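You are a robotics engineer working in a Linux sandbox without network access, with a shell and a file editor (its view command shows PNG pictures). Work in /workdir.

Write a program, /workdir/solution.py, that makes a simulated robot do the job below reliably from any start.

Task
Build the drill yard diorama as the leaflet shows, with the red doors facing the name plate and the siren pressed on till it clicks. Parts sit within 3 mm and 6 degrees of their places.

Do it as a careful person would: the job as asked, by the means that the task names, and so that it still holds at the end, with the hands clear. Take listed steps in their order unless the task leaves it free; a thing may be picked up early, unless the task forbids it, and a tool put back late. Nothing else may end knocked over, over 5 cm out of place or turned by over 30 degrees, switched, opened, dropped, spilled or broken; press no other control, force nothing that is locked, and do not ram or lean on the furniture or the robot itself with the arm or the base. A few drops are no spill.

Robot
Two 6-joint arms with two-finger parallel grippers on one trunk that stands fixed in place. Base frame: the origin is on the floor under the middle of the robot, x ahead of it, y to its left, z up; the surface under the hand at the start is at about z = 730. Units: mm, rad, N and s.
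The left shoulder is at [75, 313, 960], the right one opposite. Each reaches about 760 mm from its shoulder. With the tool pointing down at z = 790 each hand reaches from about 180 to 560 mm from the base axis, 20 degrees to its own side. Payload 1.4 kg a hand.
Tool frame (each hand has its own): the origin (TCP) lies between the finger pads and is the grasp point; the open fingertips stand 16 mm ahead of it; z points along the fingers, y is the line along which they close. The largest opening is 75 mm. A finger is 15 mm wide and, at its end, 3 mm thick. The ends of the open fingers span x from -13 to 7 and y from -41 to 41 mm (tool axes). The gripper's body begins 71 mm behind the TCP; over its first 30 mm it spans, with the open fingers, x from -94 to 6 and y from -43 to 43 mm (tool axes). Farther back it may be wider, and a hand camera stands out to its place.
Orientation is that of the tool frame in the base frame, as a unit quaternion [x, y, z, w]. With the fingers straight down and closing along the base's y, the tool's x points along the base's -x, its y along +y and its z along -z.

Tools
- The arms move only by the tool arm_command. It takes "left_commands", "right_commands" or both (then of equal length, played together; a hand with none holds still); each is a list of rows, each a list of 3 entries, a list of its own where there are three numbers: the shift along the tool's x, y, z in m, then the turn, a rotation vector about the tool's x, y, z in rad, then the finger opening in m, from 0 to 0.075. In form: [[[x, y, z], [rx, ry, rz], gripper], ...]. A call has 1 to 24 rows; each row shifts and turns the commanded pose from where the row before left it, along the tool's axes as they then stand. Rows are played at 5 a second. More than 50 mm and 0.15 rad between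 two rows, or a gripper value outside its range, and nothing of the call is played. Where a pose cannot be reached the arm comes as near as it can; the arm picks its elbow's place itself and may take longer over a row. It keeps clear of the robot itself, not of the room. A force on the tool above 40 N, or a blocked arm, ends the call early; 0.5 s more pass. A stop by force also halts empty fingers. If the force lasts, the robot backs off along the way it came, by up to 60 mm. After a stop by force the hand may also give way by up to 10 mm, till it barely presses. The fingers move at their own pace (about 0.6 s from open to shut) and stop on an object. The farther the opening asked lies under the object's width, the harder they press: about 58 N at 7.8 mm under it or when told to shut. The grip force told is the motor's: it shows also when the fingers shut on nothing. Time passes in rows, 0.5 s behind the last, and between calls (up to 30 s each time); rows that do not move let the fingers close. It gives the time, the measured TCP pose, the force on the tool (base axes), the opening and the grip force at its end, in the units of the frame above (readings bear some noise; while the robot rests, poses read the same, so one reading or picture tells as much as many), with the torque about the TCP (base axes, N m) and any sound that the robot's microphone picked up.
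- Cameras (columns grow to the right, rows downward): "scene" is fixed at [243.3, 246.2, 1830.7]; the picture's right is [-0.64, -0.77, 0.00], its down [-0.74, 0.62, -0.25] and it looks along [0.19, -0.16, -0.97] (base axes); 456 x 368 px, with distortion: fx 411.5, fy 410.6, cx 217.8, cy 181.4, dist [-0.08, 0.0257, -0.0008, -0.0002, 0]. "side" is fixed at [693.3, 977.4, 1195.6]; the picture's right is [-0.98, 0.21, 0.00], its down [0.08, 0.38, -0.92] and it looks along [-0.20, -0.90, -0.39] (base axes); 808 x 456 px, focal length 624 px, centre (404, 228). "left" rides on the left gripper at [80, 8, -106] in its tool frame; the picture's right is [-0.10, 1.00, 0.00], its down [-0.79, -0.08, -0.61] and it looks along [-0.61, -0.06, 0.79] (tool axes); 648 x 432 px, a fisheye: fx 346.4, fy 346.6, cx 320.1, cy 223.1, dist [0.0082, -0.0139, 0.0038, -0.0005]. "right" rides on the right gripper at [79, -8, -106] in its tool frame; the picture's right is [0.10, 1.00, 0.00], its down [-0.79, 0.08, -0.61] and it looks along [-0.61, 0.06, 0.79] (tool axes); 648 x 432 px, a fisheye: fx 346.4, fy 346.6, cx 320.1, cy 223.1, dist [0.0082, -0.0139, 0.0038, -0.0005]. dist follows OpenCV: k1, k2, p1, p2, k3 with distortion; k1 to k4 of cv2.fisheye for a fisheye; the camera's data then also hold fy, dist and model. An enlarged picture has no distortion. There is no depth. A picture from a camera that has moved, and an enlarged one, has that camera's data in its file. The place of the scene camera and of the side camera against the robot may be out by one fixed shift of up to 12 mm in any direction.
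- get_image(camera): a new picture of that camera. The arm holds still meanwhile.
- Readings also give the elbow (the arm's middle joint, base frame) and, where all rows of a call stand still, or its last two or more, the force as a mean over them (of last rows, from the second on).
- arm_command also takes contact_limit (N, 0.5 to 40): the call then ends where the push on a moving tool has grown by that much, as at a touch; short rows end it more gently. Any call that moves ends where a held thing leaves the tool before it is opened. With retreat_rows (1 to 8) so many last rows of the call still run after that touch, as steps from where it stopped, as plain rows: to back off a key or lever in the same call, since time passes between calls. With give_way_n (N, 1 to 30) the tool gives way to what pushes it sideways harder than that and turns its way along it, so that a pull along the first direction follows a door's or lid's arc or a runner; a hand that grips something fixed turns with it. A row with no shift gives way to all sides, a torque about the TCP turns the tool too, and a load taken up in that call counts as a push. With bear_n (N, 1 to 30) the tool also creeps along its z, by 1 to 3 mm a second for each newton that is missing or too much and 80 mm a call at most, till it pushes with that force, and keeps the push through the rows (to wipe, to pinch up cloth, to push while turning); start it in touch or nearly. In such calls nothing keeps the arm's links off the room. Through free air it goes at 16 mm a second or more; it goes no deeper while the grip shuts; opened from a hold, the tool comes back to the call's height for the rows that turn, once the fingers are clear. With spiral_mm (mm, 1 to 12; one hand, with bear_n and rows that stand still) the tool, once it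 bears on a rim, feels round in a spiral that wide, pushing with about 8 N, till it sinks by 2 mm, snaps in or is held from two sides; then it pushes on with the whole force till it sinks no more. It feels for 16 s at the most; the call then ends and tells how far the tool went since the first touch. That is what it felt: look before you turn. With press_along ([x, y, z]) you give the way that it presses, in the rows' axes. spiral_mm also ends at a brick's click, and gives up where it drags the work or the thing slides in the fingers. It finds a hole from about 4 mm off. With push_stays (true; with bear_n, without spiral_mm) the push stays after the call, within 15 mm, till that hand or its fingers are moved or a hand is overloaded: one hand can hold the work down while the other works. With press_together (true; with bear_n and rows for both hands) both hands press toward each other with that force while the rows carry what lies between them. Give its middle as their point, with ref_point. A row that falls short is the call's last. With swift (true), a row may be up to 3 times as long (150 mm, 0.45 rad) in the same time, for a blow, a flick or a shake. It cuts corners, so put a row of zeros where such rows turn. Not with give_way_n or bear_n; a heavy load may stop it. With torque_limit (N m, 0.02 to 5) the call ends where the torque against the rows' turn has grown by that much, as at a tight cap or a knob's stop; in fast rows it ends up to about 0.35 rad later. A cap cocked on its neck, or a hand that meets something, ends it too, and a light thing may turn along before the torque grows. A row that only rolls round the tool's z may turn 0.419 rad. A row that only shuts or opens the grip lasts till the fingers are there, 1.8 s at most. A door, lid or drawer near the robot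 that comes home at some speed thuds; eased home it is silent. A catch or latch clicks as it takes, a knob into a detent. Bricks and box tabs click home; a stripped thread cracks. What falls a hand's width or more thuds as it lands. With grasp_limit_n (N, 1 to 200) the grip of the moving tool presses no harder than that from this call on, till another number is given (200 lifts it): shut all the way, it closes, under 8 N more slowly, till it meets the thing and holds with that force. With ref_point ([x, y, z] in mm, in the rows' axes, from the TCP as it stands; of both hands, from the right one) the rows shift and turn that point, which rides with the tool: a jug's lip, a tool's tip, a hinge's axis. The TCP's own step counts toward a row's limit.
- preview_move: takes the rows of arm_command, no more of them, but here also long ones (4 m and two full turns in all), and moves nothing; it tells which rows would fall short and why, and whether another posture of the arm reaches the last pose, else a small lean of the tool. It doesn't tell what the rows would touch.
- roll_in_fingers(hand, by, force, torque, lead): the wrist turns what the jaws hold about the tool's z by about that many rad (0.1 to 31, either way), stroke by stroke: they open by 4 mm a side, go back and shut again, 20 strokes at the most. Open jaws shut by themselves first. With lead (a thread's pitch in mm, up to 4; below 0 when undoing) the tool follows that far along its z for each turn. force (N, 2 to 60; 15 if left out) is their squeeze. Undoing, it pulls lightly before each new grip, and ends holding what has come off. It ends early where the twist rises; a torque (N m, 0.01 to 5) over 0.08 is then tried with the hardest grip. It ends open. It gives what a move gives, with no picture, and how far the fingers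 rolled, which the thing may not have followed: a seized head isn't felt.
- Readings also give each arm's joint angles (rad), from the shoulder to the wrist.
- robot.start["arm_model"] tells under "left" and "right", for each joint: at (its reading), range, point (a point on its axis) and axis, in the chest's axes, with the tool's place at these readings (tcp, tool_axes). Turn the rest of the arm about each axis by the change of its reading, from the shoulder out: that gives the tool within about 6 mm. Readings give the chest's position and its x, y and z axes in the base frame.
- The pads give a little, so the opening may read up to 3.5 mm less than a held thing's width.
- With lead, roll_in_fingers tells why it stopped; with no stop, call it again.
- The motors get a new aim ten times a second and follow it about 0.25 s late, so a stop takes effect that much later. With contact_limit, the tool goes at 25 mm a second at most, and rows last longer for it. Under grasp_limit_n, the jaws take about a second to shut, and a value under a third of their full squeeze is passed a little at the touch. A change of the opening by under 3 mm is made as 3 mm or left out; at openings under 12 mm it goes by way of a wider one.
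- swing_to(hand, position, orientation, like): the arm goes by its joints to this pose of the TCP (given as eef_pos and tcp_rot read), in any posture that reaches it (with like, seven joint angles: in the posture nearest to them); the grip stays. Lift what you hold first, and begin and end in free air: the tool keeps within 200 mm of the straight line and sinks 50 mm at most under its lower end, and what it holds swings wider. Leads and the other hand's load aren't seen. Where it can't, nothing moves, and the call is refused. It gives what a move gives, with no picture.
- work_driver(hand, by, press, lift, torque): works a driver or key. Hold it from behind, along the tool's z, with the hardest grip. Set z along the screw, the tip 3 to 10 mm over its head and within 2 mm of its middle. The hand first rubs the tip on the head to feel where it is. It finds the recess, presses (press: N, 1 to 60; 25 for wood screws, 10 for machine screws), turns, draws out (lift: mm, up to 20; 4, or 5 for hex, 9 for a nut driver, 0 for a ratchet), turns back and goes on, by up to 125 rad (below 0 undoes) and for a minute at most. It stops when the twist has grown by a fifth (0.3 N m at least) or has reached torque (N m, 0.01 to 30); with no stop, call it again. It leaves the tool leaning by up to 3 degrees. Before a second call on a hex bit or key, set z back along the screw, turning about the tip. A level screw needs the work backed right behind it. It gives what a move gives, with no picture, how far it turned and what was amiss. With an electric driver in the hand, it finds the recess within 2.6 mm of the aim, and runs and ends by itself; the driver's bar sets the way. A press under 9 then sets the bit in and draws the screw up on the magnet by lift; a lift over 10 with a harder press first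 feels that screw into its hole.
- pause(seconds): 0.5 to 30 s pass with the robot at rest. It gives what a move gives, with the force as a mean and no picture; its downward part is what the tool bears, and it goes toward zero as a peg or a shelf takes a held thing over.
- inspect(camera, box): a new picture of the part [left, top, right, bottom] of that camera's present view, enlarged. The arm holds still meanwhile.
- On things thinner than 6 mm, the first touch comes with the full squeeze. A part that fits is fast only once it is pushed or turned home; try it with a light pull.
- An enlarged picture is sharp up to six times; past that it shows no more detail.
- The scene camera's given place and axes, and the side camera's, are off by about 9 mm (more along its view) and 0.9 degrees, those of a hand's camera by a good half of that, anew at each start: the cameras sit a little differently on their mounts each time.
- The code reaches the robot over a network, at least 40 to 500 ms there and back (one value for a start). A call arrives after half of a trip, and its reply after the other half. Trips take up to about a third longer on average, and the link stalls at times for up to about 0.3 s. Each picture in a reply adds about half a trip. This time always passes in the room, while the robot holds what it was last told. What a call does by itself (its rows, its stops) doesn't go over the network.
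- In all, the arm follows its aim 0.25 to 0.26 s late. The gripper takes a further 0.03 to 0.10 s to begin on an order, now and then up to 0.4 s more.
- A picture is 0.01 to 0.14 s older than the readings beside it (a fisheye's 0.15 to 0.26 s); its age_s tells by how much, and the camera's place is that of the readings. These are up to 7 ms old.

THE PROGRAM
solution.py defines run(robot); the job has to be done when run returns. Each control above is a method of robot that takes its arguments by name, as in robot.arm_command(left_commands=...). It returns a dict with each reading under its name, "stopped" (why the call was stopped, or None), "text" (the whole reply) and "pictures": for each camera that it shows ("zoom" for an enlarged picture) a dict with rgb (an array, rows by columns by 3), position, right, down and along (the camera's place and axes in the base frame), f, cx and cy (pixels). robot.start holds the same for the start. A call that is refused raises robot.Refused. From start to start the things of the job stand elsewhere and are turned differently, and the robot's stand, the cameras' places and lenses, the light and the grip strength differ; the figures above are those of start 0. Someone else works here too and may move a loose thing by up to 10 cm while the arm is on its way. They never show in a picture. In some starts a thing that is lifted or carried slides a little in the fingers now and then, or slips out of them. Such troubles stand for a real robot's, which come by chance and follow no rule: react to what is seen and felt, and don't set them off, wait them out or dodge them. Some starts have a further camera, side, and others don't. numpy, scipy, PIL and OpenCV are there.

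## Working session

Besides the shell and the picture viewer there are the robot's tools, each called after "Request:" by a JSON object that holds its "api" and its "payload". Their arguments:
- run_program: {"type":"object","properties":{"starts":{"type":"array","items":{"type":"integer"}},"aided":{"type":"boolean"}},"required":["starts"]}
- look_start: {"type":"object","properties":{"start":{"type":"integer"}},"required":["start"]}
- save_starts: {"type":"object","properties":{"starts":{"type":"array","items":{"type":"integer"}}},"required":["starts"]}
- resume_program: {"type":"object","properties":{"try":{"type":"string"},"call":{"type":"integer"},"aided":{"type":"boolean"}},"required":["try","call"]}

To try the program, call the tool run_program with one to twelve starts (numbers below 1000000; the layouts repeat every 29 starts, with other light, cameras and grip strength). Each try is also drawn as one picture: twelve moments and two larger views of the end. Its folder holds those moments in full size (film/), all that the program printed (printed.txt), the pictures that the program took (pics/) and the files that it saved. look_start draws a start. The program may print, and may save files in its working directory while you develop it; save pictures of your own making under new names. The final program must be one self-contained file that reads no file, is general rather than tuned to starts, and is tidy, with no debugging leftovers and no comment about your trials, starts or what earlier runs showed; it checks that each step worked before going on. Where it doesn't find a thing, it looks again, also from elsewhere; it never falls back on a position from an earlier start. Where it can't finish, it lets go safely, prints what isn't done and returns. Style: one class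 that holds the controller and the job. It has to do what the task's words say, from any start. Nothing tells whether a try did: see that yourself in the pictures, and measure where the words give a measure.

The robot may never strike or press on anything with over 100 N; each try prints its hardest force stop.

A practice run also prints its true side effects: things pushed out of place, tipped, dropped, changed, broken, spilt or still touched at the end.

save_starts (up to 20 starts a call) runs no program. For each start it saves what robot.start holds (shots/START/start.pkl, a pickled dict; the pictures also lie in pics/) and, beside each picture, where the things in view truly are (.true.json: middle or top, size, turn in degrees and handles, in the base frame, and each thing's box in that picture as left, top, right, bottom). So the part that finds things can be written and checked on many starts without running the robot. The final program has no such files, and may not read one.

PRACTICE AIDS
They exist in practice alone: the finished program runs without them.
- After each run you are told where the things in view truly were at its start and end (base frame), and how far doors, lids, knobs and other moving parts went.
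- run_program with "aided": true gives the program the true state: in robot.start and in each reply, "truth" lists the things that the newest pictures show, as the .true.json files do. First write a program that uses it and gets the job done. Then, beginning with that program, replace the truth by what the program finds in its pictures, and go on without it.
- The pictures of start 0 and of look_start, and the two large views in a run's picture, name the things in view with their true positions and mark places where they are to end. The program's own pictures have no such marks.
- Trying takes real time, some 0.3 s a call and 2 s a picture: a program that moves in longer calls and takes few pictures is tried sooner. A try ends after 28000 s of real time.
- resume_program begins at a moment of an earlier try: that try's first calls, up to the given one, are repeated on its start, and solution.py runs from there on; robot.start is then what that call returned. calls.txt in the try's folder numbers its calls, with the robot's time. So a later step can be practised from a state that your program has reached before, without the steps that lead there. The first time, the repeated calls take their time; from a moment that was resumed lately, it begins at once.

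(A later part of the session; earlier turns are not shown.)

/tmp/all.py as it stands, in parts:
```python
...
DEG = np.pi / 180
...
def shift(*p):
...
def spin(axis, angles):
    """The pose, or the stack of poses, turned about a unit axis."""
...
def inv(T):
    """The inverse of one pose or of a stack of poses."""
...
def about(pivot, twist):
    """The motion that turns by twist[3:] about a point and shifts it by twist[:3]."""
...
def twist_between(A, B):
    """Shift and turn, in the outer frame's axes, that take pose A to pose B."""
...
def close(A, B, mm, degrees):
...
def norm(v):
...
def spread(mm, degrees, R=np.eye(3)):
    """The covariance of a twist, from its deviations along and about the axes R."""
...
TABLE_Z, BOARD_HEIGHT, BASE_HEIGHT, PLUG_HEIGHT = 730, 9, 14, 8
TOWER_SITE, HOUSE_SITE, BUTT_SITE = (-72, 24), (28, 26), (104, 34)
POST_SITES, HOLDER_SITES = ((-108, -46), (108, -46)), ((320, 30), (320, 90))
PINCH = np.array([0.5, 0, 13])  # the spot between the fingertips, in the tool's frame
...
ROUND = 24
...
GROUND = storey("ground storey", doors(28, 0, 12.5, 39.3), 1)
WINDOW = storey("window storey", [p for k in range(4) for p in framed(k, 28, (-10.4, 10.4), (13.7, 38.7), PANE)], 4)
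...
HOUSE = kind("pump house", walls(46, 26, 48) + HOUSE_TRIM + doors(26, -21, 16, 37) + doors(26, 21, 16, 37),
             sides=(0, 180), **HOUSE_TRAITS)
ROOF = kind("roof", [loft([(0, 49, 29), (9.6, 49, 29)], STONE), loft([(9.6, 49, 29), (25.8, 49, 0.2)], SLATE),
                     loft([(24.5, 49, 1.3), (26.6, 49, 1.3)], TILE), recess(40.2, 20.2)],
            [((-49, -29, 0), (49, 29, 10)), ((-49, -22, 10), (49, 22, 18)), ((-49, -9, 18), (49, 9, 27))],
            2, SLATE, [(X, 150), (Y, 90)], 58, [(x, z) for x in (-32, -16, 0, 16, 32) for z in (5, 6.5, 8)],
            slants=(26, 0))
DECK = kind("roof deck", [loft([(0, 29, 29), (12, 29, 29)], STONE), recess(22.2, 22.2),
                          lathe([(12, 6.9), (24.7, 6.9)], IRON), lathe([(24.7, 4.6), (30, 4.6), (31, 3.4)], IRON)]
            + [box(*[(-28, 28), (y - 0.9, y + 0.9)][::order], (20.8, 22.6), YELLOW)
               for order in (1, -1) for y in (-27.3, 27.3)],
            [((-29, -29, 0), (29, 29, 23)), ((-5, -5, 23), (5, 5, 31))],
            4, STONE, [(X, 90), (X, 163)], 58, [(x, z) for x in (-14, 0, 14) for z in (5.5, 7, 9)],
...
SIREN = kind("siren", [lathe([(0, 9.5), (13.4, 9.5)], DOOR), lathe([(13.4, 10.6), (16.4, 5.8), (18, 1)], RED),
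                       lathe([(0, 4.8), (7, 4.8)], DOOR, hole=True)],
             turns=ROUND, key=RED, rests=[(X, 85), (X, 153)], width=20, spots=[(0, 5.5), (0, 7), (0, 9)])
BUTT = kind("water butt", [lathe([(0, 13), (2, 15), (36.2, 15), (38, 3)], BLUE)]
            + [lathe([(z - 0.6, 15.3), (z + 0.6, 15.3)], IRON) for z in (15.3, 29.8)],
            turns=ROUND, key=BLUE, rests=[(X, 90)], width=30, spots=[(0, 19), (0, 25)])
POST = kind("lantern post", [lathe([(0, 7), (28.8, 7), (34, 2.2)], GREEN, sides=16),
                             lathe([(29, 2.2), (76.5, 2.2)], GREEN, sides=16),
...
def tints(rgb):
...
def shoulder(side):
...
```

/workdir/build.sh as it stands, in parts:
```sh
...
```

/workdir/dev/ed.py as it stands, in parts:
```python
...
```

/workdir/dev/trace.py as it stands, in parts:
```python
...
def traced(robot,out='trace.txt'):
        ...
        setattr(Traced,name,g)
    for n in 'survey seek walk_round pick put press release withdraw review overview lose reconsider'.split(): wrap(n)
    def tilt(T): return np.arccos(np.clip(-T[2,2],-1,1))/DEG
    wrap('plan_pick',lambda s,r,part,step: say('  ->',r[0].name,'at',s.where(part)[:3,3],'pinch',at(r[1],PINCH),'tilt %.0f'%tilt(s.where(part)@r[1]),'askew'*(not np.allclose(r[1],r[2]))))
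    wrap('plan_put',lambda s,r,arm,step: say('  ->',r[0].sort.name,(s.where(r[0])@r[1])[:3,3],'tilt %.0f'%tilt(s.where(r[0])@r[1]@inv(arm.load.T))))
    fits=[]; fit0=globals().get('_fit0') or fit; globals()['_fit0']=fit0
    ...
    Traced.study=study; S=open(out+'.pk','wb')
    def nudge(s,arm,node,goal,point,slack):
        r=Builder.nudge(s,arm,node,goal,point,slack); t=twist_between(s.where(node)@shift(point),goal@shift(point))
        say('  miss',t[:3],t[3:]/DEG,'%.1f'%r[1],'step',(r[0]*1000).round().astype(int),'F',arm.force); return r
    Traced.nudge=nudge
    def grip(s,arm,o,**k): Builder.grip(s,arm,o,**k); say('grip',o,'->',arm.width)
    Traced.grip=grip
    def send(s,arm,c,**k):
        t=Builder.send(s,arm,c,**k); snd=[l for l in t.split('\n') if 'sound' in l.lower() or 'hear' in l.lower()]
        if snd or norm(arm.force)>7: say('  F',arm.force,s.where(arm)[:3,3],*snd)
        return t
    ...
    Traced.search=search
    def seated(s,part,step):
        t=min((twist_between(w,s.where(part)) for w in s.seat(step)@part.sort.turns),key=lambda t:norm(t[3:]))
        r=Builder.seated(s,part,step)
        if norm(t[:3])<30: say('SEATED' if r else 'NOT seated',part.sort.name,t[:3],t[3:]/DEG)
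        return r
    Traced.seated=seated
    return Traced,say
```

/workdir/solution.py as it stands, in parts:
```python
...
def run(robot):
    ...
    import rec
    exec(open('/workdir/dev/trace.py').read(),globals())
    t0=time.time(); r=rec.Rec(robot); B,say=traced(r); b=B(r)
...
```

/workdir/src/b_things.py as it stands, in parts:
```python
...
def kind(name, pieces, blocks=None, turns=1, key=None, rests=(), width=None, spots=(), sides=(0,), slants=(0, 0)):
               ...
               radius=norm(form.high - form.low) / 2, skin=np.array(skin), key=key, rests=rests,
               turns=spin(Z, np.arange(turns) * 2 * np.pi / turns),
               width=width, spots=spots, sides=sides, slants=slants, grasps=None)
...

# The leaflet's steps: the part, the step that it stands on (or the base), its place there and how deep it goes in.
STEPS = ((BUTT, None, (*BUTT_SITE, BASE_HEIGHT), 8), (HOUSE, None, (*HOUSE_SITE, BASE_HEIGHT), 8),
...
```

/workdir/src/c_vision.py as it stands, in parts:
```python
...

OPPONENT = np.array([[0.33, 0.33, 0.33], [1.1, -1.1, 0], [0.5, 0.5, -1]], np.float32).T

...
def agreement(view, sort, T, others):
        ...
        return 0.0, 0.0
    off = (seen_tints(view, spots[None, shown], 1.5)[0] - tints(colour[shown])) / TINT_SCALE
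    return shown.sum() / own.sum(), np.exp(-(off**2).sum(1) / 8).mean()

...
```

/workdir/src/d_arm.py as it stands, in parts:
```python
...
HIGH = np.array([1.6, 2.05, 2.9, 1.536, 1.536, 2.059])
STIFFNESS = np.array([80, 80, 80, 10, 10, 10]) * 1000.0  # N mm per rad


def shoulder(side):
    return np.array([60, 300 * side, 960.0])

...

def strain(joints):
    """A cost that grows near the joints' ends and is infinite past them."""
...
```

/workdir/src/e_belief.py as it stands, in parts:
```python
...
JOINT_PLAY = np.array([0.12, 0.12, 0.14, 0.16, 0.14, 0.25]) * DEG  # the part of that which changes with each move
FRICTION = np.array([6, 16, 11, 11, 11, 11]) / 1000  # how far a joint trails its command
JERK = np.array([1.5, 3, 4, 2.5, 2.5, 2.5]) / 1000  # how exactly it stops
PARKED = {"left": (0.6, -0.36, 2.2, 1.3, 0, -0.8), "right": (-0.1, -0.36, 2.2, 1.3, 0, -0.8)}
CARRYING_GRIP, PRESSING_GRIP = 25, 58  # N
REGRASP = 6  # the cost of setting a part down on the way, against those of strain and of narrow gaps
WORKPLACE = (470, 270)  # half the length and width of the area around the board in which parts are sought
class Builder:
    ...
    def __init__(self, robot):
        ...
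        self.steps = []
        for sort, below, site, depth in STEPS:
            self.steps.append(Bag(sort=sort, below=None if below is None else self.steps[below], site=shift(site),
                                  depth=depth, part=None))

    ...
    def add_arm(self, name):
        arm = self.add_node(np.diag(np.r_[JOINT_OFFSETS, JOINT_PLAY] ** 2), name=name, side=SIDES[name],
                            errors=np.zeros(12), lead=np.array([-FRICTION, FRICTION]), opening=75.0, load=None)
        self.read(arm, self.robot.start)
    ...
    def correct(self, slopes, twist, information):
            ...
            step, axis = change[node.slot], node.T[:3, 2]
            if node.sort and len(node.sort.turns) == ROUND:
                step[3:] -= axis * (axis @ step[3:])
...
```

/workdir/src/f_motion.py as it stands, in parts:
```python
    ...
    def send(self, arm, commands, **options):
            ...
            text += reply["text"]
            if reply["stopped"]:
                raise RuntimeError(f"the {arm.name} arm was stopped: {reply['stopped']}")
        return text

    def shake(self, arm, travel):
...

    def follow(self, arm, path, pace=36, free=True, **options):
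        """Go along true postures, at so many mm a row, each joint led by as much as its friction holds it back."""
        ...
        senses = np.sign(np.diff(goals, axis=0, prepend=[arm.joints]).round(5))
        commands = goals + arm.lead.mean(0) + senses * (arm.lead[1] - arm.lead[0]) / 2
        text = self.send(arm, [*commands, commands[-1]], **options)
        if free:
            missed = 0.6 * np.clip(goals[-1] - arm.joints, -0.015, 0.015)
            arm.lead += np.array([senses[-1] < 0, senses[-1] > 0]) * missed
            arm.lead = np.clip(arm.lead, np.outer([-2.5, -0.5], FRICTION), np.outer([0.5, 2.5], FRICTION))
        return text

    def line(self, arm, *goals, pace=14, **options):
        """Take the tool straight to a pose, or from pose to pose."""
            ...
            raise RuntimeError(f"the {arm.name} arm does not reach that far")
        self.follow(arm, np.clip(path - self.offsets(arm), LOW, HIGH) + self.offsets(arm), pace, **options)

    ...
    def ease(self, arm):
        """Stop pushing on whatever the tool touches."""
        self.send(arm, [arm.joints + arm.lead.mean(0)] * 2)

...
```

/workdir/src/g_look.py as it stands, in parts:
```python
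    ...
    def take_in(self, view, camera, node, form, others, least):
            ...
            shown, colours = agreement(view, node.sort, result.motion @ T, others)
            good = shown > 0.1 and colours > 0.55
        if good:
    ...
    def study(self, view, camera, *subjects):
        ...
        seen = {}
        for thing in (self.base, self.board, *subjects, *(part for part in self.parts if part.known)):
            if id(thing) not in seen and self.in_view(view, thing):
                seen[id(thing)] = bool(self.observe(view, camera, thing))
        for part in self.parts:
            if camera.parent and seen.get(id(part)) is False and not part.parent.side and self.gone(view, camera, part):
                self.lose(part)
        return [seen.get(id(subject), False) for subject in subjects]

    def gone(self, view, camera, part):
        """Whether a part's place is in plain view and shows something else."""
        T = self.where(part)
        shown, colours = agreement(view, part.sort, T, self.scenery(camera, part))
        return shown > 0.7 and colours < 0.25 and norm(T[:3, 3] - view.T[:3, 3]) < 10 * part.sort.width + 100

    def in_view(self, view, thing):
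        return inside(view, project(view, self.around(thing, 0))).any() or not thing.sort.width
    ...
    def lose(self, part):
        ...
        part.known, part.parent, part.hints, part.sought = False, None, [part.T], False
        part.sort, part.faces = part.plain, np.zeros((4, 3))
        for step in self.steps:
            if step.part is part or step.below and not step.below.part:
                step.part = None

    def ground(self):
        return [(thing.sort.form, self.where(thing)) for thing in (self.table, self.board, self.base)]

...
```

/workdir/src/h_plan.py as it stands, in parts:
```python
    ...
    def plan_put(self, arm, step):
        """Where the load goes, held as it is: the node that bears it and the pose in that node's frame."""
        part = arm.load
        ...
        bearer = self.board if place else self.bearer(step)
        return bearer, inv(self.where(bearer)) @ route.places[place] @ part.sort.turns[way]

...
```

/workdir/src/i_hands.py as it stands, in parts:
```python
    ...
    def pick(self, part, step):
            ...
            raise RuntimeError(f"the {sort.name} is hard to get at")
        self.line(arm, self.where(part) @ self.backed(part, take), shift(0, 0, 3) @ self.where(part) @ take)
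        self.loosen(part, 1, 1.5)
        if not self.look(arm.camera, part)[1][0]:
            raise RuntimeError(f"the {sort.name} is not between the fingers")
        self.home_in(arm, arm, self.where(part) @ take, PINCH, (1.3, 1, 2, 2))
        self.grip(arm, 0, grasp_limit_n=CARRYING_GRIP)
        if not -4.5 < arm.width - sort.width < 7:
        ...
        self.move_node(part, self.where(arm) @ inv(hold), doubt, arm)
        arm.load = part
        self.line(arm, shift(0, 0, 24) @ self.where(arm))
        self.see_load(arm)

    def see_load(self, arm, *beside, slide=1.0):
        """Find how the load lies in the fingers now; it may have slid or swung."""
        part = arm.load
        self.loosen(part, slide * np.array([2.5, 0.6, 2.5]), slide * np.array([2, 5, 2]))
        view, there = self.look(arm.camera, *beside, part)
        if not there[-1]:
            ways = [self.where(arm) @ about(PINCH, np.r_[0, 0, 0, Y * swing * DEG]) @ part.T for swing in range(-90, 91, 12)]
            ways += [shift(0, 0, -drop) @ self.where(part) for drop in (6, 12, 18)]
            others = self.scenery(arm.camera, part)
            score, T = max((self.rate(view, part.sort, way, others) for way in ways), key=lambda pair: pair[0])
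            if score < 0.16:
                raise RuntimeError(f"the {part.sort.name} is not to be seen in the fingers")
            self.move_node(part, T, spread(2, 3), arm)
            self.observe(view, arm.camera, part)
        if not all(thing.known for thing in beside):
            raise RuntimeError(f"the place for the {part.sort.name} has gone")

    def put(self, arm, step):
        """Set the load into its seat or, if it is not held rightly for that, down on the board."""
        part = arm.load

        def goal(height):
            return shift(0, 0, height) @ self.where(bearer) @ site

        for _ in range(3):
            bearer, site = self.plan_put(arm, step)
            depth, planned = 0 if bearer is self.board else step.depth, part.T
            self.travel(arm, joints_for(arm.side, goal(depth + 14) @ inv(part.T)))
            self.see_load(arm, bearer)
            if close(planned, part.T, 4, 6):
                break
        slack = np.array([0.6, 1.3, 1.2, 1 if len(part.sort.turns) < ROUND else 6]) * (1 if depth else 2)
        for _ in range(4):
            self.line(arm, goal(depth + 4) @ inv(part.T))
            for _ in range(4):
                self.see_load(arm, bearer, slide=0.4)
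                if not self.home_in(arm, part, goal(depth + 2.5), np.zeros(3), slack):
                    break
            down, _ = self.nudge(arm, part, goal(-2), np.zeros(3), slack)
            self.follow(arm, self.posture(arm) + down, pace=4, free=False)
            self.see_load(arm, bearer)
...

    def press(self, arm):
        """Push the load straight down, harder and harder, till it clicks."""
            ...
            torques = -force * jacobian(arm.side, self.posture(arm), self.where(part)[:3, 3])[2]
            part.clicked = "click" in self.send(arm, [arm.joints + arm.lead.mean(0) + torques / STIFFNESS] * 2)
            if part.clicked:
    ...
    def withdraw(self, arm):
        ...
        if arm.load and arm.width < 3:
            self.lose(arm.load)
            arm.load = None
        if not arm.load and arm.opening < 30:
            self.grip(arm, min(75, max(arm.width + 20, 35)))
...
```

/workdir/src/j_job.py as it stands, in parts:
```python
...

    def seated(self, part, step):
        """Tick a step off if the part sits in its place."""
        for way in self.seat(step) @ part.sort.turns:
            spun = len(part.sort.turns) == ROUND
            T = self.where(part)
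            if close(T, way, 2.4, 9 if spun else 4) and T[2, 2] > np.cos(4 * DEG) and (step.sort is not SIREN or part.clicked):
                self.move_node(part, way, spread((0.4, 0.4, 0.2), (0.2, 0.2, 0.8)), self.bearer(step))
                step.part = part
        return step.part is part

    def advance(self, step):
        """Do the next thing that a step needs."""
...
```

View /tmp/s.png

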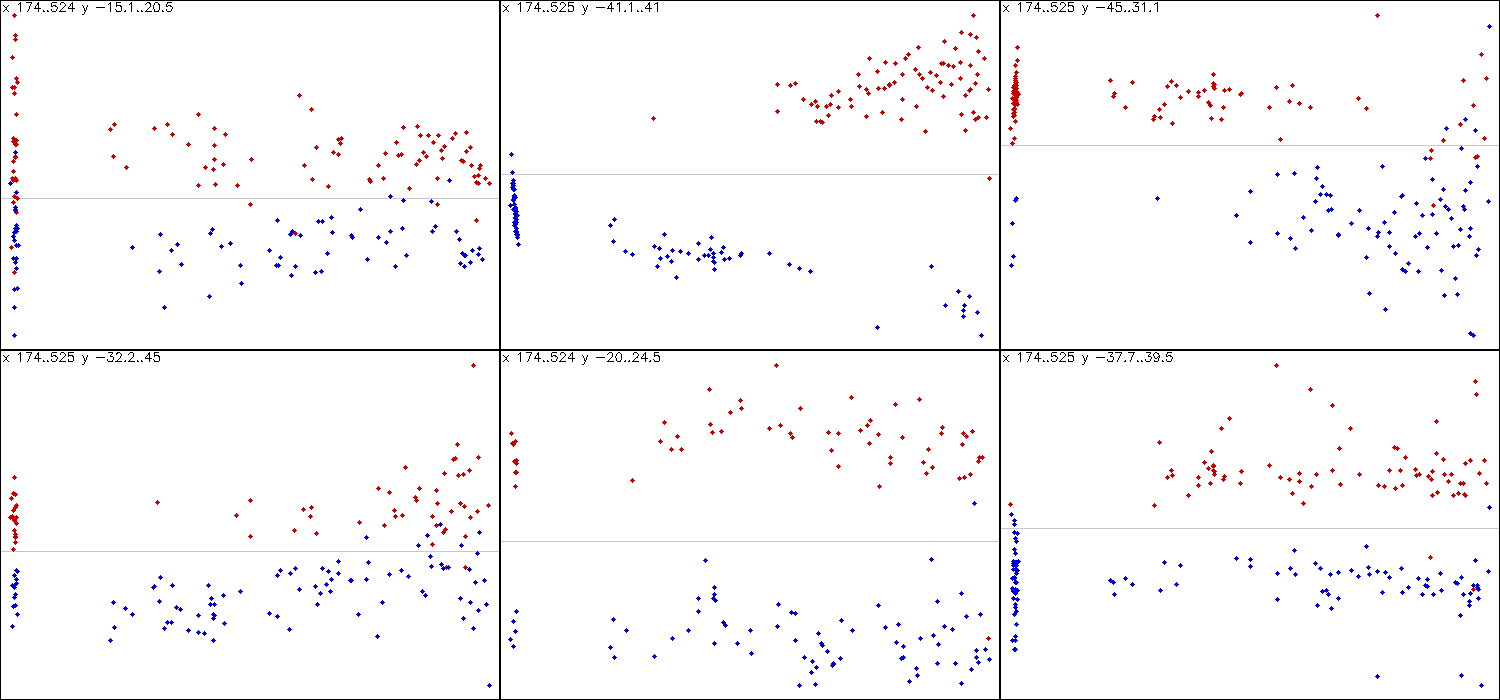

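```bash
cd /workdir; python3 - <<'E'
import sys; sys.path.insert(0,'dev')
from ed import *
sub('c_vision','[[0.33, 0.33, 0.33], [1.1, -1.1, 0], [0.5, 0.5, -1]]','[[0.33, 0.33, 0.33], [2.7, -2.7, 0], [1.25, 1.25, -2.5]]')
sub('c_vision','''    off = (seen_tints(view, spots[None, shown], 1.5)[0] - tints(colour[shown])) / TINT_SCALE
''','''    wanted = tints(colour[shown])
    off = (seen_tints(view, spots[None, shown], 1.5)[0] - wanted) / np.hypot(TINT_SCALE, wanted * (0, 0.2, 0.2))
''')
sub('d_arm','''STIFFNESS = np.array([80, 80, 80, 10, 10, 10]) * 1000.0  # N mm per rad
''','''STIFFNESS = np.array([80, 80, 80, 10, 10, 10]) * 1000.0  # N mm per rad
FRICTION = np.array([5, 23, 13, 10, 13, 13]) / 1000  # how far a joint trails its command
JERK = np.array([2.5, 3.5, 4.5, 2.5, 2.5, 2.5]) / 1000  # how exactly it stops
LIFT = np.eye(6)[1]  # the joint that lowers the tool
''')
sub('d_arm','''def strain(joints):''','''def friction(side, joints):
    """The joints' friction; that of the lifting joint grows with the arm's reach."""
    reach = norm(links(side, joints)[4][..., :2, 3] - shoulder(side)[:2])
    return FRICTION * (1 + LIFT * (reach[..., None] / 400 - 1))


def strain(joints):''')
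sub('e_belief','''FRICTION = np.array([6, 16, 11, 11, 11, 11]) / 1000  # how far a joint trails its command
JERK = np.array([1.5, 3, 4, 2.5, 2.5, 2.5]) / 1000  # how exactly it stops
''','')
sub('e_belief','''errors=np.zeros(12), lead=np.array([-FRICTION, FRICTION]), opening=75.0, load=None)''','''errors=np.zeros(12), sag=np.zeros(6), drag=np.ones(6), opening=75.0, load=None)''')
sub('e_belief','CARRYING_GRIP, PRESSING_GRIP = 25, 58','CARRYING_GRIP, PRESSING_GRIP = 40, 58')
sub('e_belief','''        for sort, below, site, depth in STEPS:
            self.steps.append(Bag(sort=sort, below=None if below is None else self.steps[below], site=shift(site),
                                  depth=depth, part=None))''','''        for sort, below, site, depth, play in STEPS:
            self.steps.append(Bag(sort=sort, below=None if below is None else self.steps[below], site=shift(site),
                                  depth=depth, play=play, part=None))''')
cut('b_things',"# The leaflet's steps",None,'''# The leaflet's steps: the part, the step that it stands on (or the base), its place there,
# how deep it goes in, and from how far aside it is still guided in.
STEPS = ((BUTT, None, (*BUTT_SITE, BASE_HEIGHT), 8, 2.4),
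         (HOUSE, None, (*HOUSE_SITE, BASE_HEIGHT), 8, 2.2),
         (ROOF, 1, (0, 0, 48), 8, 2.2),
         (GROUND, None, (*TOWER_SITE, BASE_HEIGHT), 8, 2.2),
         (WINDOW, 3, (0, 0, 50), 8, 2.2),
         (WINDOW, 4, (0, 0, 50), 8, 2.2),
         (DECK, 5, (0, 0, 50), 8, 2.2),
         (SIREN, 6, (0, 0, 24.7), 6.3, 1.4),
         (POST, None, (*POST_SITES[0], 2), 13.5, 1.4),
         (POST, None, (*POST_SITES[1], 2), 13.5, 1.4))


def alike(sort, T, near):
    """Of the poses in which a part looks as it does at T, the one turned most like the pose near."""
    M, pitch = inv(T) @ near, 2 * np.pi / len(sort.turns)
    yaw = np.arctan2(M[1, 0] - M[0, 1], M[0, 0] + M[1, 1])
    return T @ spin(Z, yaw if sort.round else round(yaw / pitch) * pitch)


def misfit(sort, T, seat):
    """How far a part lies beside a seat and above it (mm), and how far it is turned from it (degrees)."""
    twist = twist_between(alike(sort, seat, T), T)
    return norm(twist[:2]), twist[2], norm(twist[3:]) / DEG


''')
sub('b_things','turns=spin(Z, np.arange(turns) * 2 * np.pi / turns),','turns=spin(Z, np.arange(turns) * 2 * np.pi / turns), round=turns == ROUND,')
sub('e_belief','node.sort and len(node.sort.turns) == ROUND','node.sort and node.sort.round')
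sub('f_motion','''            if reply["stopped"]:
                raise''','''            if reply["stopped"]:
                if arm.load and "left the tool" in reply["stopped"]:
                    self.lose(arm.load)
                raise''')
sub('f_motion','''        commands = goals + arm.lead.mean(0) + senses * (arm.lead[1] - arm.lead[0]) / 2
        text = self.send(arm, [*commands, commands[-1]], **options)
        if free:
            missed = 0.6 * np.clip(goals[-1] - arm.joints, -0.015, 0.015)
            arm.lead += np.array([senses[-1] < 0, senses[-1] > 0]) * missed
            arm.lead = np.clip(arm.lead, np.outer([-2.5, -0.5], FRICTION), np.outer([0.5, 2.5], FRICTION))
        return text
''','''        commands = goals + arm.sag + senses * arm.drag * friction(arm.side, goals)
        self.send(arm, [*commands, commands[-1]])
        if free:
            missed = np.clip(goals[-1] - arm.joints, -0.02, 0.02)
            arm.sag = np.clip(arm.sag + 0.45 * missed * abs(senses[-1]), -0.04, 0.04)
            arm.drag = np.clip(arm.drag + 0.12 * missed * senses[-1] / FRICTION, 0.5, 1.7)
''')
sub('f_motion','def follow(self, arm, path, pace=36, free=True, **options):','def follow(self, arm, path, pace=36, free=True):')
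sub('f_motion','def line(self, arm, *goals, pace=14, **options):','def line(self, arm, *goals, pace=14):')
sub('f_motion','+ self.offsets(arm), pace, **options)','+ self.offsets(arm), pace)')
cut('f_motion','    def nudge(','    def grip(','''    def sinking(self, arm, point):
        """How the lifting joint turns, and how a point then moves, for each mm that it lowers the point."""
        way = jacobian(arm.side, self.posture(arm), point)[:3] @ LIFT
        return LIFT / -way[2], way / -way[2]

    def nudge(self, arm, now, goal, slack, way=-Z):
        """The joint steps that best bring a pose that rides with the tool to its goal, and the present miss.

        A joint that starts to move stops inexactly, so those that are not needed stay stuck.
        slack is the miss that does not matter, in mm and degrees: across the way, along it, in tilt and about z.
        """
        shear = np.eye(6)
        shear[:2, 2] = way[:2]
        weights = shear / np.array([slack[0], slack[0], slack[1], slack[2] * DEG, slack[2] * DEG, slack[3] * DEG])[:, None]
        miss, slopes = weights @ twist_between(now, goal), weights @ jacobian(arm.side, self.posture(arm), now[:3, 3])
        options = []
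        for used in itertools.product((0, 1), repeat=6):
            columns = slopes * used
            step = np.linalg.solve(columns.T @ columns + 30 * np.eye(6), columns.T @ miss)
            step = np.clip(arm.joints + step, np.minimum(LOW, arm.joints), np.maximum(HIGH, arm.joints)) - arm.joints
            options.append((((miss - slopes @ step) ** 2).sum() + 0.6 * ((columns * JERK) ** 2).sum(), step))
        return min(options, key=lambda option: option[0])[1], norm(miss)

''')
sub('f_motion','self.send(arm, [arm.joints + arm.lead.mean(0)] * 2)','self.send(arm, [arm.joints + arm.sag] * 2)')

sub('g_look','good = shown > 0.1 and colours > 0.55','good = shown > 0.08 and colours > 0.5')
sub('g_look','''        for thing in (self.base, self.board, *subjects, *(part for part in self.parts if part.known)):
            if id(thing) not in seen and self.in_view(view, thing):
                seen[id(thing)] = bool(self.observe(view, camera, thing))
        for part in self.parts:
            if camera.parent and seen.get(id(part)) is False and not part.parent.side and self.gone(view, camera, part):
                self.lose(part)
''','''        resting = [part for part in self.parts if part.known and not part.parent.side]
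        for thing in (self.base, self.board, *subjects, *resting):
            if id(thing) not in seen and self.in_view(view, thing):
                seen[id(thing)] = bool(self.observe(view, camera, thing))
        for part in resting[::-1]:
            if camera.parent and seen.get(id(part)) is False and self.gone(view, camera, part):
                self.lose(part)
''')
sub('g_look','''        T = self.where(part)
        shown, colours = agreement(view, part.sort, T, self.scenery(camera, part))
        return shown > 0.7 and colours < 0.25 and norm(T[:3, 3] - view.T[:3, 3]) < 10 * part.sort.width + 100''','''        T = self.where(part)
        if any(other.parent is part for other in self.parts) or norm(T[:3, 3] - view.T[:3, 3]) > 10 * part.sort.width + 100:
            return False
        shown, colours = agreement(view, part.sort, T, self.scenery(camera, part))
        return shown > 0.7 and colours < 0.25''')
sub('g_look','''        part.sort, part.faces = part.plain, np.zeros((4, 3))
        for step in self.steps:
            if step.part is part or step.below and not step.below.part:
                step.part = None''','''        part.sort, part.faces = part.plain, np.zeros((4, 3))
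        for arm in self.arms:
            if arm.load is part:
                arm.load = None
        for step in self.steps:
            if step.part is part or step.below and not step.below.part:
                step.part = None''')

sub('i_hands','''        self.line(arm, self.where(part) @ self.backed(part, take), shift(0, 0, 3) @ self.where(part) @ take)
        self.loosen(part, 1, 1.5)
        if not self.look(arm.camera, part)[1][0]:
            raise RuntimeError(f"the {sort.name} is not between the fingers")
        self.home_in(arm, arm, self.where(part) @ take, PINCH, (1.3, 1, 2, 2))
''','''        self.line(arm, self.where(part) @ self.backed(part, take), shift(0, 0, 1) @ self.where(part) @ take)
        self.loosen(part, 1, 1.5)
        if not self.look(arm.camera, part)[1][0]:
            raise RuntimeError(f"the {sort.name} is not between the fingers")
        for _ in range(3):
            turns, miss = self.nudge(arm, self.where(arm) @ shift(PINCH), self.where(part) @ take @ shift(PINCH),
                                     (1.2, 1 + take[2, 3] / 30, 2, 2))
            if miss < 1.6 or not turns.any():
                break
            self.follow(arm, self.posture(arm) + turns, pace=8)
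''')
sub('i_hands','''        arm.load = part
        self.line(arm, shift''','''        arm.load, part.clicked = part, False
        self.line(arm, shift''')
cut('i_hands','    def see_load(','    def press(','''    def see_load(self, arm, *beside, slide=1.0):
        """Find how the load lies in the fingers now; it may have slid or swung."""
        part, points = arm.load, None
        if part.sort.round:
            self.look(arm.camera, *beside)
            points = self.around(part, 16)
        self.loosen(part, slide * np.array([2.5, 0.6, 2.5]), slide * np.array([2, 5, 2]))
        view, there = self.look(arm.camera, *beside, part, points=points)
        if not there[-1]:
            ways = [self.where(arm) @ about(PINCH, np.r_[0, 0, 0, Y * swing * DEG]) @ part.T for swing in range(-90, 91, 12)]
            ways += [shift(0, 0, -drop) @ self.where(part) for drop in (6, 12, 18)]
            others = self.scenery(arm.camera, part)
            score, T = max((self.rate(view, part.sort, way, others) for way in ways), key=lambda pair: pair[0])
            if score < 0.16:
                raise RuntimeError(f"the {part.sort.name} is not to be seen in the fingers")
            self.move_node(part, T, spread(2, 3), arm)
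            self.observe(view, arm.camera, part)
        if not all(thing.known for thing in beside):
            raise RuntimeError(f"the place for the {part.sort.name} has gone")

    def put(self, arm, step):
        """Set the load into its seat or, if it is not held rightly for that, down on the board."""
        part = arm.load
        for _ in range(3):
            target, planned = self.plan_put(arm, step), part.T
            self.travel(arm, joints_for(arm.side, self.over(target, target.depth + 16) @ inv(part.T)))
            self.see_load(arm, target.bearer)
            if close(planned, part.T, 4, 6):
                break
        for _ in range(6):
            self.aim(arm, target)
            if self.lower(arm, target):
                return self.release(arm, target.bearer)
        raise RuntimeError(f"the {part.sort.name} does not go into its place")

    def over(self, target, height):
        return shift(0, 0, height) @ self.where(target.bearer) @ target.site

    def aim(self, arm, target):
        """Bring the load to hover where the lifting joint alone will lower it into the mouth of its seat."""
        part = arm.load

        def hover():
            mouth = self.over(target, target.depth)
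            way = self.sinking(arm, mouth[:3, 3])[1]
            return shift(-HOVER * way) @ alike(part.sort, mouth, self.where(part)), way

        self.line(arm, hover()[0] @ inv(part.T))
        for left in range(6, -1, -1):
            self.see_load(arm, target.bearer, slide=0.4)
            goal, way = hover()
            turns, miss = self.nudge(arm, self.where(part), goal, (target.play / 3, 2, 1.4, 1.1), way)
            if miss < 2.2 - 0.08 * left or not (left and turns.any()):
                return
            self.follow(arm, self.posture(arm) + turns, pace=8)

    def lower(self, arm, target):
        """Let the load down and, if it has found the mouth, push it home. Returns whether it is home."""
        part = arm.load
        drop = self.where(part)[2, 3] - self.over(target, target.depth)[2, 3] + 4
        self.follow(arm, self.posture(arm) + drop * self.sinking(arm, self.where(part)[:3, 3])[0], pace=4, free=False)
        for left in (2, 1, 0):
            self.see_load(arm, target.bearer, slide=0.6)
            aside, above, askew = misfit(part.sort, self.where(part), self.over(target, 0))
            stiff = part.sort is SIREN and target.depth and not part.clicked
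            if aside < target.play + 0.6 and above < 1.5 and askew < 5 and not stiff:
                return True
            if aside > target.play + 0.3 or not left:
                return False
            if stiff:
                self.press(arm)
            else:
                goal = alike(part.sort, self.over(target, -2.5), self.where(part))
                turns, _ = self.nudge(arm, self.where(part), goal, (0.8, 0.8, 1.2, 1.5))
                self.follow(arm, self.posture(arm) + turns, pace=4, free=False)

''')
sub('i_hands','arm.joints + arm.lead.mean(0) + torques','arm.joints + arm.sag + torques')
sub('i_hands','''            self.lose(arm.load)
            arm.load = None
''','''            self.lose(arm.load)
''')
sub('e_belief','REGRASP = 6','HOVER = 4.5  # mm over the mouth of a seat\nREGRASP = 6')
sub('h_plan','''        """Where the load goes, held as it is: the node that bears it and the pose in that node's frame."""''','''        """Where the load goes, held as it is: the node that bears it, the pose in that node's frame and the fit."""''')
sub('h_plan','''        return bearer, inv(self.where(bearer)) @ route.places[place] @ part.sort.turns[way]''','''        return Bag(bearer=bearer, site=inv(self.where(bearer)) @ route.places[place] @ part.sort.turns[way],
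                   depth=0 if place else step.depth, play=6 if place else step.play)''')
cut('j_job','    def seated(','    def advance(','''    def seated(self, part, step):
        """Tick a step off if the part sits in its place."""
        aside, above, askew = misfit(part.sort, self.where(part), self.seat(step))
        if aside < 2.4 and -4 < above < 2.8 and askew < 4.5 and (step.sort is not SIREN or part.clicked):
            self.move_node(part, alike(part.sort, self.seat(step), self.where(part)),
                           spread((0.4, 0.4, 0.2), (0.2, 0.2, 0.8)), self.bearer(step))
            step.part = part
        return step.part is part

''')
E
cat > dev/rec.py <<'E'
"""Recording proxy and replay for development."""
import pickle, time, numpy as np, zlib
class Cap(BaseException): pass
class Rec:
    def __init__(s,robot,sim=1200,real=4000):
        s.r=robot; s.start=robot.start; s.Refused=robot.Refused; s.f=open('log.pk','wb'); s.n=0; s.time=0; s.truth={}; s.put(('start',None,robot.start))
        s.sim=sim+s.time; s.real=time.time()+real
    def put(s,x):
        pickle.dump(zlib.compress(pickle.dumps(x),1),s.f); s.f.flush()
        s.time=x[2].get('time',s.time); s.last=x[2]
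    def __getattr__(s,name):
        def call(**k):
            if s.time>s.sim or time.time()>s.real: raise Cap('cap')
            r=getattr(s.r,name)(**k); s.n+=1; s.put((name,k,r)); return r
        return call
def load(d):
    f=open(d+'/log.pk','rb'); L=[]
    while True:
        try: L.append(pickle.loads(zlib.decompress(pickle.load(f))))
        except EOFError: return L
E
python3 - <<'E'
s=open('/workdir/dev/trace.py').read()
s=s.replace("""    wrap('plan_put',lambda s,r,arm,step: say('  ->',r[0].sort.name,(s.where(r[0])@r[1])[:3,3],'tilt %.0f'%tilt(s.where(r[0])@r[1]@inv(arm.load.T))))""",
"""    wrap('plan_put',lambda s,r,arm,step: say('  ->',r.bearer.sort.name,s.over(r,0)[:3,3],'tilt %.0f'%tilt(s.over(r,0)@inv(arm.load.T))))
    mis0=globals().get('_mis0') or misfit; globals()['_mis0']=mis0
    def mis1(sort,T,seat):
        r=mis0(sort,T,seat)
        if r[0]<30: say('  misfit',twist_between(seat,T)[:3],'%.1fd'%r[2])
        return r
    globals()['misfit']=mis1""")
s=s.replace("survey seek walk_round pick put press","survey seek walk_round pick put aim lower press")
i=s.index("    def nudge("); j=s.index("    Traced.nudge")
s=s[:i]+"""    def nudge(s,arm,now,goal,*a):
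        r=Builder.nudge(s,arm,now,goal,*a); t=twist_between(now,goal)
        say('  miss',t[:3],t[3:]/DEG,'%.1f'%r[1],'step',(r[0]*1000).round().astype(int)); return r
"""+s[j:]
s=s.replace("if 'sound' in l.lower() or 'hear' in l.lower()]","if 'heard' in l or 'reach' in l or 'short' in l]").replace("norm(arm.force)>7","norm(arm.force)>5")
i=s.index("    def seated("); j=s.index("    Traced.seated")
s=s[:i]+"""    def seated(s,part,step):
        r=Builder.seated(s,part,step)
        if r: say('SEATED',part.sort.name)
        return r
    kinds={id(v):k for k,v in globals().items() if isinstance(v,Bag)}
    class P(_pk.Pickler):
        def persistent_id(self,o): return kinds.get(id(o))
    def advance(s,step):
        st={k:v for k,v in s.__dict__.items() if k!='robot'}; P(open('state_%03d.pk'%robot.n,'wb')).dump(st)
        return Builder.advance(s,step)
    Traced.advance=advance
"""+s[j:]
s+='''def restore(b,path):
    class U(_pk.Unpickler):
        def persistent_load(self,k): return globals()[k]
    b.__dict__.update(U(open(path,'rb')).load())
'''
open('/workdir/dev/trace.py','w').write(s)
E
cat > dev/tail_dev.py <<'E'


def run(robot):
    import sys, time, traceback; sys.path.insert(0,'/workdir/dev')
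    import rec
    exec(open('/workdir/dev/trace.py').read(),globals())
    opt={}; exec(open('/workdir/dev/opt.py').read(),globals(),opt)
    t0=time.time(); c0=time.process_time(); r=rec.Rec(robot,opt.get('sim',1200),opt.get('real',4000)); B,say=traced(r); b=B(r)
    try:
        if 'setup' in opt: opt['setup'](b)
        b.build()
    except BaseException: say(traceback.format_exc()); print(traceback.format_exc()[-200:])
    print('done',sum(bool(s.part) for s in b.steps),'real %d cpu %d sim %d'%(time.time()-t0,time.process_time()-c0,r.time))
E
cat > dev/opt.py <<'E'
sim=420; real=1700
def setup(b):
    # posts, then the siren onto the deck where it stands
    s=b.steps; s[6].part=b.parts[6]; s[6].below=None
    b.steps=[s[6],s[8],s[9],s[7],s[0]]
E
./build.sh dev/tail_dev.py; grep -n "lead\|home_in" src/*.py
```

```text
1673 solution.py
```

Request:
{"api": "run_program", "payload": {"starts": [2,7,11,14,26,5], "aided": true}}

```text
start 2: the program ran to its end; ended at 155 s after 155 calls; force stops 0; side effects: yard post is still touched; picture: runs/012_start2/film.png
truly, at the start (base frame, mm): tower ground storey middle [308.0, 311.0, 768.0], turned 69.0 degrees; tower window storey middle [590.0, 145.0, 765.0], turned -38.0 degrees; tower window storey middle [480.0, 456.0, 768.0], turned -14.0 degrees; tower roof deck middle [371.0, 424.0, 754.0], turned -84.0 degrees; model pump house middle [537.0, -135.0, 767.0], turned -95.0 degrees; pump house roof middle [417.0, -112.0, 752.0], turned -90.0 degrees; model water butt middle [290.0, -238.0, 758.0], turned 36.0 degrees; model lantern post middle [442.0, -217.0, 787.0], turned -90.0 degrees; model lantern post middle [502.0, -217.0, 787.0], turned -90.0 degrees; model siren middle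 [286.0, -8.0, 748.0], turned -131.0 degrees; diorama base middle [412.0, 103.0, 750.0], turned -90.0 degrees; diorama project board middle [412.0, 103.0, 739.0], turned -90.0 degrees
truly, at the end (base frame, mm): tower ground storey middle [308.0, 311.0, 768.0], turned 69.0 degrees; tower window storey middle [590.0, 145.0, 765.0], turned -38.0 degrees; tower window storey middle [480.0, 456.0, 768.0], turned -14.0 degrees; tower roof deck middle [371.0, 424.0, 754.0], turned -84.0 degrees; model pump house middle [537.0, -135.0, 767.0], turned -95.0 degrees; pump house roof middle [417.0, -112.0, 752.0], turned -90.0 degrees; model water butt middle [290.0, -238.0, 758.0], turned 36.0 degrees; model lantern post middle [368.0, 216.0, 805.0], turned 47.0 degrees; model lantern post middle [502.0, -217.0, 787.0], turned -90.0 degrees; model siren middle [286.0, -8.0, 748.0], turned -131.0 degrees; diorama base middle [410.0, 102.0, 750.0], turned -89.0 degrees; diorama project board middle [412.0, 103.0, 739.0], turned -90.0 degrees; diorama leaflet middle [746.0, 32.0, 863.0], turned -95.0 degrees
Trying again: the lantern post does not go into its place
^^^^^^^^^^^^^^^^^^^^^^^^^^^^^^^^^^^^^
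  File "solution.py", line 955, in line
    raise RuntimeError(f"the {arm.name} arm does not reach that far")
RuntimeError: the right arm does not reach that far

done 1 real 894 cpu 28 sim 154

start 7: the program ran to its end; ended at 142 s after 66 calls; force stops 0; side effects: none; picture: runs/012_start7/film.png
truly, at the start (base frame, mm): tower ground storey middle [387.0, 217.0, 768.0], turned 147.0 degrees; tower window storey middle [501.0, 391.0, 768.0], turned 156.0 degrees; tower window storey middle [601.0, 401.0, 768.0], turned 40.0 degrees; tower roof deck middle [409.0, 331.0, 754.0], turned 75.0 degrees; model pump house middle [659.0, -2.0, 767.0], turned -168.0 degrees; pump house roof middle [370.0, -27.0, 752.0], turned 173.0 degrees; model water butt middle [456.0, -316.0, 758.0], turned -107.0 degrees; model lantern post middle [542.0, -267.0, 787.0], turned -90.0 degrees; model lantern post middle [602.0, -267.0, 787.0], turned -90.0 degrees; model siren middle [403.0, -142.0, 748.0], turned -13.0 degrees; diorama base middle [512.0, 53.0, 750.0], turned -90.0 degrees; diorama project board middle [512.0, 53.0, 739.0], turned -90.0 degrees
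truly, at the end (base frame, mm): tower ground storey middle [387.0, 217.0, 768.0], turned 147.0 degrees; tower window storey middle [501.0, 391.0, 768.0], turned 156.0 degrees; tower window storey middle [601.0, 401.0, 768.0], turned 40.0 degrees; tower roof deck middle [409.0, 331.0, 754.0], turned 75.0 degrees; model pump house middle [659.0, -2.0, 767.0], turned -168.0 degrees; pump house roof middle [370.0, -27.0, 752.0], turned 173.0 degrees; model water butt middle [456.0, -316.0, 758.0], turned -107.0 degrees; model lantern post middle [337.0, 17.0, 743.0], turned -50.0 degrees; model lantern post middle [602.0, -267.0, 787.0], turned -90.0 degrees; model siren middle [403.0, -142.0, 748.0], turned -13.0 degrees; diorama base middle [512.0, 53.0, 750.0], turned -90.0 degrees; diorama project board middle [512.0, 53.0, 739.0], turned -90.0 degrees
Trying again: the lantern post is not between the fingers
Trying again: the lantern post is not where it was
Trying again: the lantern post is not where it was
Trying again: no hand can take the lantern post to its place
Trying again: no hand can take the lantern post to its place
Trying again: no hand can take the lantern post to its place
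Trying again: no hand can take the lantern post to its place
Trying again: no hand can take the lantern post to its place
^^^^^^^^^^^^^^^^^^^^^^^^^^^^^^^^^^^^^^
  File "solution.py", line 955, in line
    raise RuntimeError(f"the {arm.name} arm does not reach that far")
RuntimeError: the left arm does not reach that far

done 1 real 537 cpu 31 sim 141

start 11: the program ran to its end; ended at 279 s after 318 calls; force stops 0; side effects: yard post is still touched; picture: runs/012_start11/film.png
truly, at the start (base frame, mm): tower ground storey middle [242.0, 156.0, 766.0], turned -119.0 degrees; tower window storey middle [508.0, 272.0, 768.0], turned 49.0 degrees; tower window storey middle [567.0, -9.0, 768.0], turned -9.0 degrees; tower roof deck middle [310.0, 356.0, 754.0], turned -18.0 degrees; model pump house middle [587.0, -306.0, 765.0], turned 6.0 degrees; pump house roof middle [426.0, -213.0, 752.0], turned -90.0 degrees; model water butt middle [337.0, -312.0, 758.0], turned 149.0 degrees; model lantern post middle [442.0, -317.0, 787.0], turned -90.0 degrees; model lantern post middle [502.0, -317.0, 787.0], turned -90.0 degrees; model siren middle [292.0, -211.0, 748.0], turned -23.0 degrees; diorama base middle [412.0, 3.0, 750.0], turned -90.0 degrees; diorama project board middle [412.0, 3.0, 739.0], turned -90.0 degrees
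truly, at the end (base frame, mm): tower ground storey middle [242.0, 156.0, 766.0], turned -119.0 degrees; tower window storey middle [508.0, 272.0, 768.0], turned 49.0 degrees; tower window storey middle [567.0, -9.0, 768.0], turned -9.0 degrees; tower roof deck middle [310.0, 356.0, 754.0], turned -18.0 degrees; model pump house middle [588.0, -306.0, 765.0], turned 5.0 degrees; pump house roof middle [426.0, -213.0, 752.0], turned -90.0 degrees; model water butt middle [337.0, -312.0, 758.0], turned 149.0 degrees; model lantern post middle [369.0, 111.0, 804.0], turned 119.0 degrees; model lantern post middle [502.0, -317.0, 787.0], turned -90.0 degrees; model siren middle [292.0, -211.0, 748.0], turned -23.0 degrees; diorama base middle [412.0, 3.0, 750.0], turned -90.0 degrees; diorama project board middle [412.0, 3.0, 739.0], turned -90.0 degrees; diorama leaflet middle [748.0, 63.0, 863.0], turned -97.0 degrees
Trying again: the lantern post does not go into its place
Trying again: the lantern post does not go into its place
^^^^^^^^^^^^^^^^^^^
  File "/workdir/dev/rec.py", line 13, in call
    if s.time>s.sim or time.time()>s.real: raise Cap('cap')
                                           ^^^^^^^^^^^^^^^^
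rec.Cap: cap

done 1 real 1700 cpu 41 sim 278

start 14: the program ran to its end; ended at 299 s after 289 calls; force stops 0; side effects: yard post is still touched; picture: runs/012_start14/film.png
truly, at the start (base frame, mm): tower ground storey middle [318.0, 142.0, 768.0], turned 179.0 degrees; tower window storey middle [462.0, 320.0, 768.0], turned -90.0 degrees; tower window storey middle [613.0, 228.0, 768.0], turned -57.0 degrees; tower roof deck middle [348.0, 374.0, 754.0], turned -117.0 degrees; model pump house middle [608.0, 61.0, 767.0], turned 99.0 degrees; pump house roof middle [508.0, -139.0, 752.0], turned 174.0 degrees; model water butt middle [363.0, -193.0, 758.0], turned 114.0 degrees; model lantern post middle [492.0, -217.0, 787.0], turned -90.0 degrees; model lantern post middle [552.0, -217.0, 787.0], turned -90.0 degrees; model siren middle [323.0, 39.0, 748.0], turned -96.0 degrees; diorama base middle [462.0, 103.0, 750.0], turned -90.0 degrees; diorama project board middle [462.0, 103.0, 739.0], turned -90.0 degrees
truly, at the end (base frame, mm): tower ground storey middle [318.0, 142.0, 768.0], turned 179.0 degrees; tower window storey middle [462.0, 320.0, 768.0], turned -90.0 degrees; tower window storey middle [613.0, 228.0, 768.0], turned -57.0 degrees; tower roof deck middle [348.0, 374.0, 754.0], turned -117.0 degrees; model pump house middle [608.0, 61.0, 767.0], turned 100.0 degrees; pump house roof middle [508.0, -139.0, 752.0], turned 174.0 degrees; model water butt middle [363.0, -193.0, 758.0], turned 114.0 degrees; model lantern post middle [418.0, 209.0, 805.0], turned -104.0 degrees; model lantern post middle [552.0, -217.0, 787.0], turned -90.0 degrees; model siren middle [323.0, 39.0, 748.0], turned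 -96.0 degrees; diorama base middle [462.0, 103.0, 750.0], turned -90.0 degrees; diorama project board middle [462.0, 103.0, 739.0], turned -90.0 degrees; diorama leaflet middle [785.0, 105.0, 863.0], turned -88.0 degrees
Trying again: the lantern post is not between the fingers
Trying again: the lantern post is not where it was
Trying again: the lantern post does not go into its place
Trying again: the lantern post does not go into its place
Trying again: the lantern post does not go into its place
 + 24]}, **options)
  File "/workdir/dev/rec.py", line 13, in call
    if s.time>s.sim or time.time()>s.real: raise Cap('cap')
                                           ^^^^^^^^^^^^^^^^
rec.Cap: cap

done 1 real 1702 cpu 47 sim 298

start 26: the program ran to its end; ended at 295 s after 337 calls; force stops 0; side effects: yard post is still touched; picture: runs/012_start26/film.png
truly, at the start (base frame, mm): tower ground storey middle [289.0, 288.0, 766.0], turned -93.0 degrees; tower window storey middle [541.0, 506.0, 765.0], turned -150.0 degrees; tower window storey middle [580.0, 103.0, 768.0], turned 18.0 degrees; tower roof deck middle [386.0, 447.0, 754.0], turned 76.0 degrees; model pump house middle [630.0, -166.0, 766.0], turned -113.0 degrees; pump house roof middle [459.0, -134.0, 752.0], turned 151.0 degrees; model water butt middle [308.0, -200.0, 758.0], turned 179.0 degrees; model lantern post middle [492.0, -217.0, 787.0], turned -90.0 degrees; model lantern post middle [552.0, -217.0, 787.0], turned -90.0 degrees; model siren middle [310.0, -64.0, 748.0], turned 34.0 degrees; diorama base middle [462.0, 103.0, 750.0], turned -90.0 degrees; diorama project board middle [462.0, 103.0, 739.0], turned -90.0 degrees
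truly, at the end (base frame, mm): tower ground storey middle [289.0, 288.0, 765.0], turned -92.0 degrees; tower window storey middle [541.0, 506.0, 765.0], turned -150.0 degrees; tower window storey middle [580.0, 103.0, 768.0], turned 18.0 degrees; tower roof deck middle [386.0, 447.0, 754.0], turned 76.0 degrees; model pump house middle [630.0, -166.0, 766.0], turned -113.0 degrees; pump house roof middle [459.0, -134.0, 752.0], turned 151.0 degrees; model water butt middle [308.0, -200.0, 758.0], turned 179.0 degrees; model lantern post middle [416.0, 210.0, 793.0], turned 89.0 degrees; model lantern post middle [552.0, -217.0, 787.0], turned -90.0 degrees; model siren middle [310.0, -64.0, 748.0], turned 34.0 degrees; diorama base middle [462.0, 103.0, 750.0], turned -90.0 degrees; diorama project board middle [462.0, 103.0, 739.0], turned -90.0 degrees; diorama leaflet middle [783.0, 180.0, 863.0], turned -92.0 degrees
Trying again: the lantern post does not go into its place
Trying again: the lantern post does not go into its place
Trying again: the lantern post does not go into its place
^^^^^^^^^^^^^^^^^^^
  File "/workdir/dev/rec.py", line 13, in call
    if s.time>s.sim or time.time()>s.real: raise Cap('cap')
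                                           ^^^^^^^^^^^^^^^^
rec.Cap: cap

done 1 real 1706 cpu 49 sim 294

start 5: the program ran to its end; ended at 284 s after 250 calls; force stops 0; side effects: yard post is still touched; picture: runs/012_start5/film.png
truly, at the start (base frame, mm): tower ground storey middle [328.0, 85.0, 768.0], turned 166.0 degrees; tower window storey middle [538.0, 329.0, 768.0], turned 4.0 degrees; tower window storey middle [591.0, 177.0, 768.0], turned 102.0 degrees; tower roof deck middle [364.0, 339.0, 754.0], turned 112.0 degrees; model pump house middle [582.0, 43.0, 767.0], turned 84.0 degrees; pump house roof middle [310.0, -57.0, 752.0], turned -34.0 degrees; model water butt middle [384.0, -326.0, 758.0], turned -34.0 degrees; model lantern post middle [492.0, -317.0, 787.0], turned -90.0 degrees; model lantern post middle [552.0, -317.0, 787.0], turned -90.0 degrees; model siren middle [355.0, -216.0, 748.0], turned -172.0 degrees; diorama base middle [462.0, 3.0, 750.0], turned -90.0 degrees; diorama project board middle [462.0, 3.0, 739.0], turned -90.0 degrees
truly, at the end (base frame, mm): tower ground storey middle [328.0, 85.0, 768.0], turned 166.0 degrees; tower window storey middle [538.0, 329.0, 768.0], turned 4.0 degrees; tower window storey middle [591.0, 177.0, 768.0], turned 102.0 degrees; tower roof deck middle [364.0, 339.0, 754.0], turned 112.0 degrees; model pump house middle [582.0, 43.0, 767.0], turned 84.0 degrees; pump house roof middle [310.0, -57.0, 752.0], turned -34.0 degrees; model water butt middle [384.0, -326.0, 758.0], turned -34.0 degrees; model lantern post middle [417.0, 112.0, 804.0], turned 103.0 degrees; model lantern post middle [552.0, -317.0, 787.0], turned -90.0 degrees; model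 siren middle [355.0, -216.0, 748.0], turned -172.0 degrees; diorama base middle [462.0, 4.0, 750.0], turned -90.0 degrees; diorama project board middle [462.0, 3.0, 739.0], turned -90.0 degrees; diorama leaflet middle [798.0, -91.0, 863.0], turned -95.0 degrees
Trying again: the lantern post does not go into its place
^^^^^^^^^^^^^^^^^^^
  File "/workdir/dev/rec.py", line 13, in call
    if s.time>s.sim or time.time()>s.real: raise Cap('cap')
                                           ^^^^^^^^^^^^^^^^
rec.Cap: cap

done 1 real 1702 cpu 45 sim 283
```

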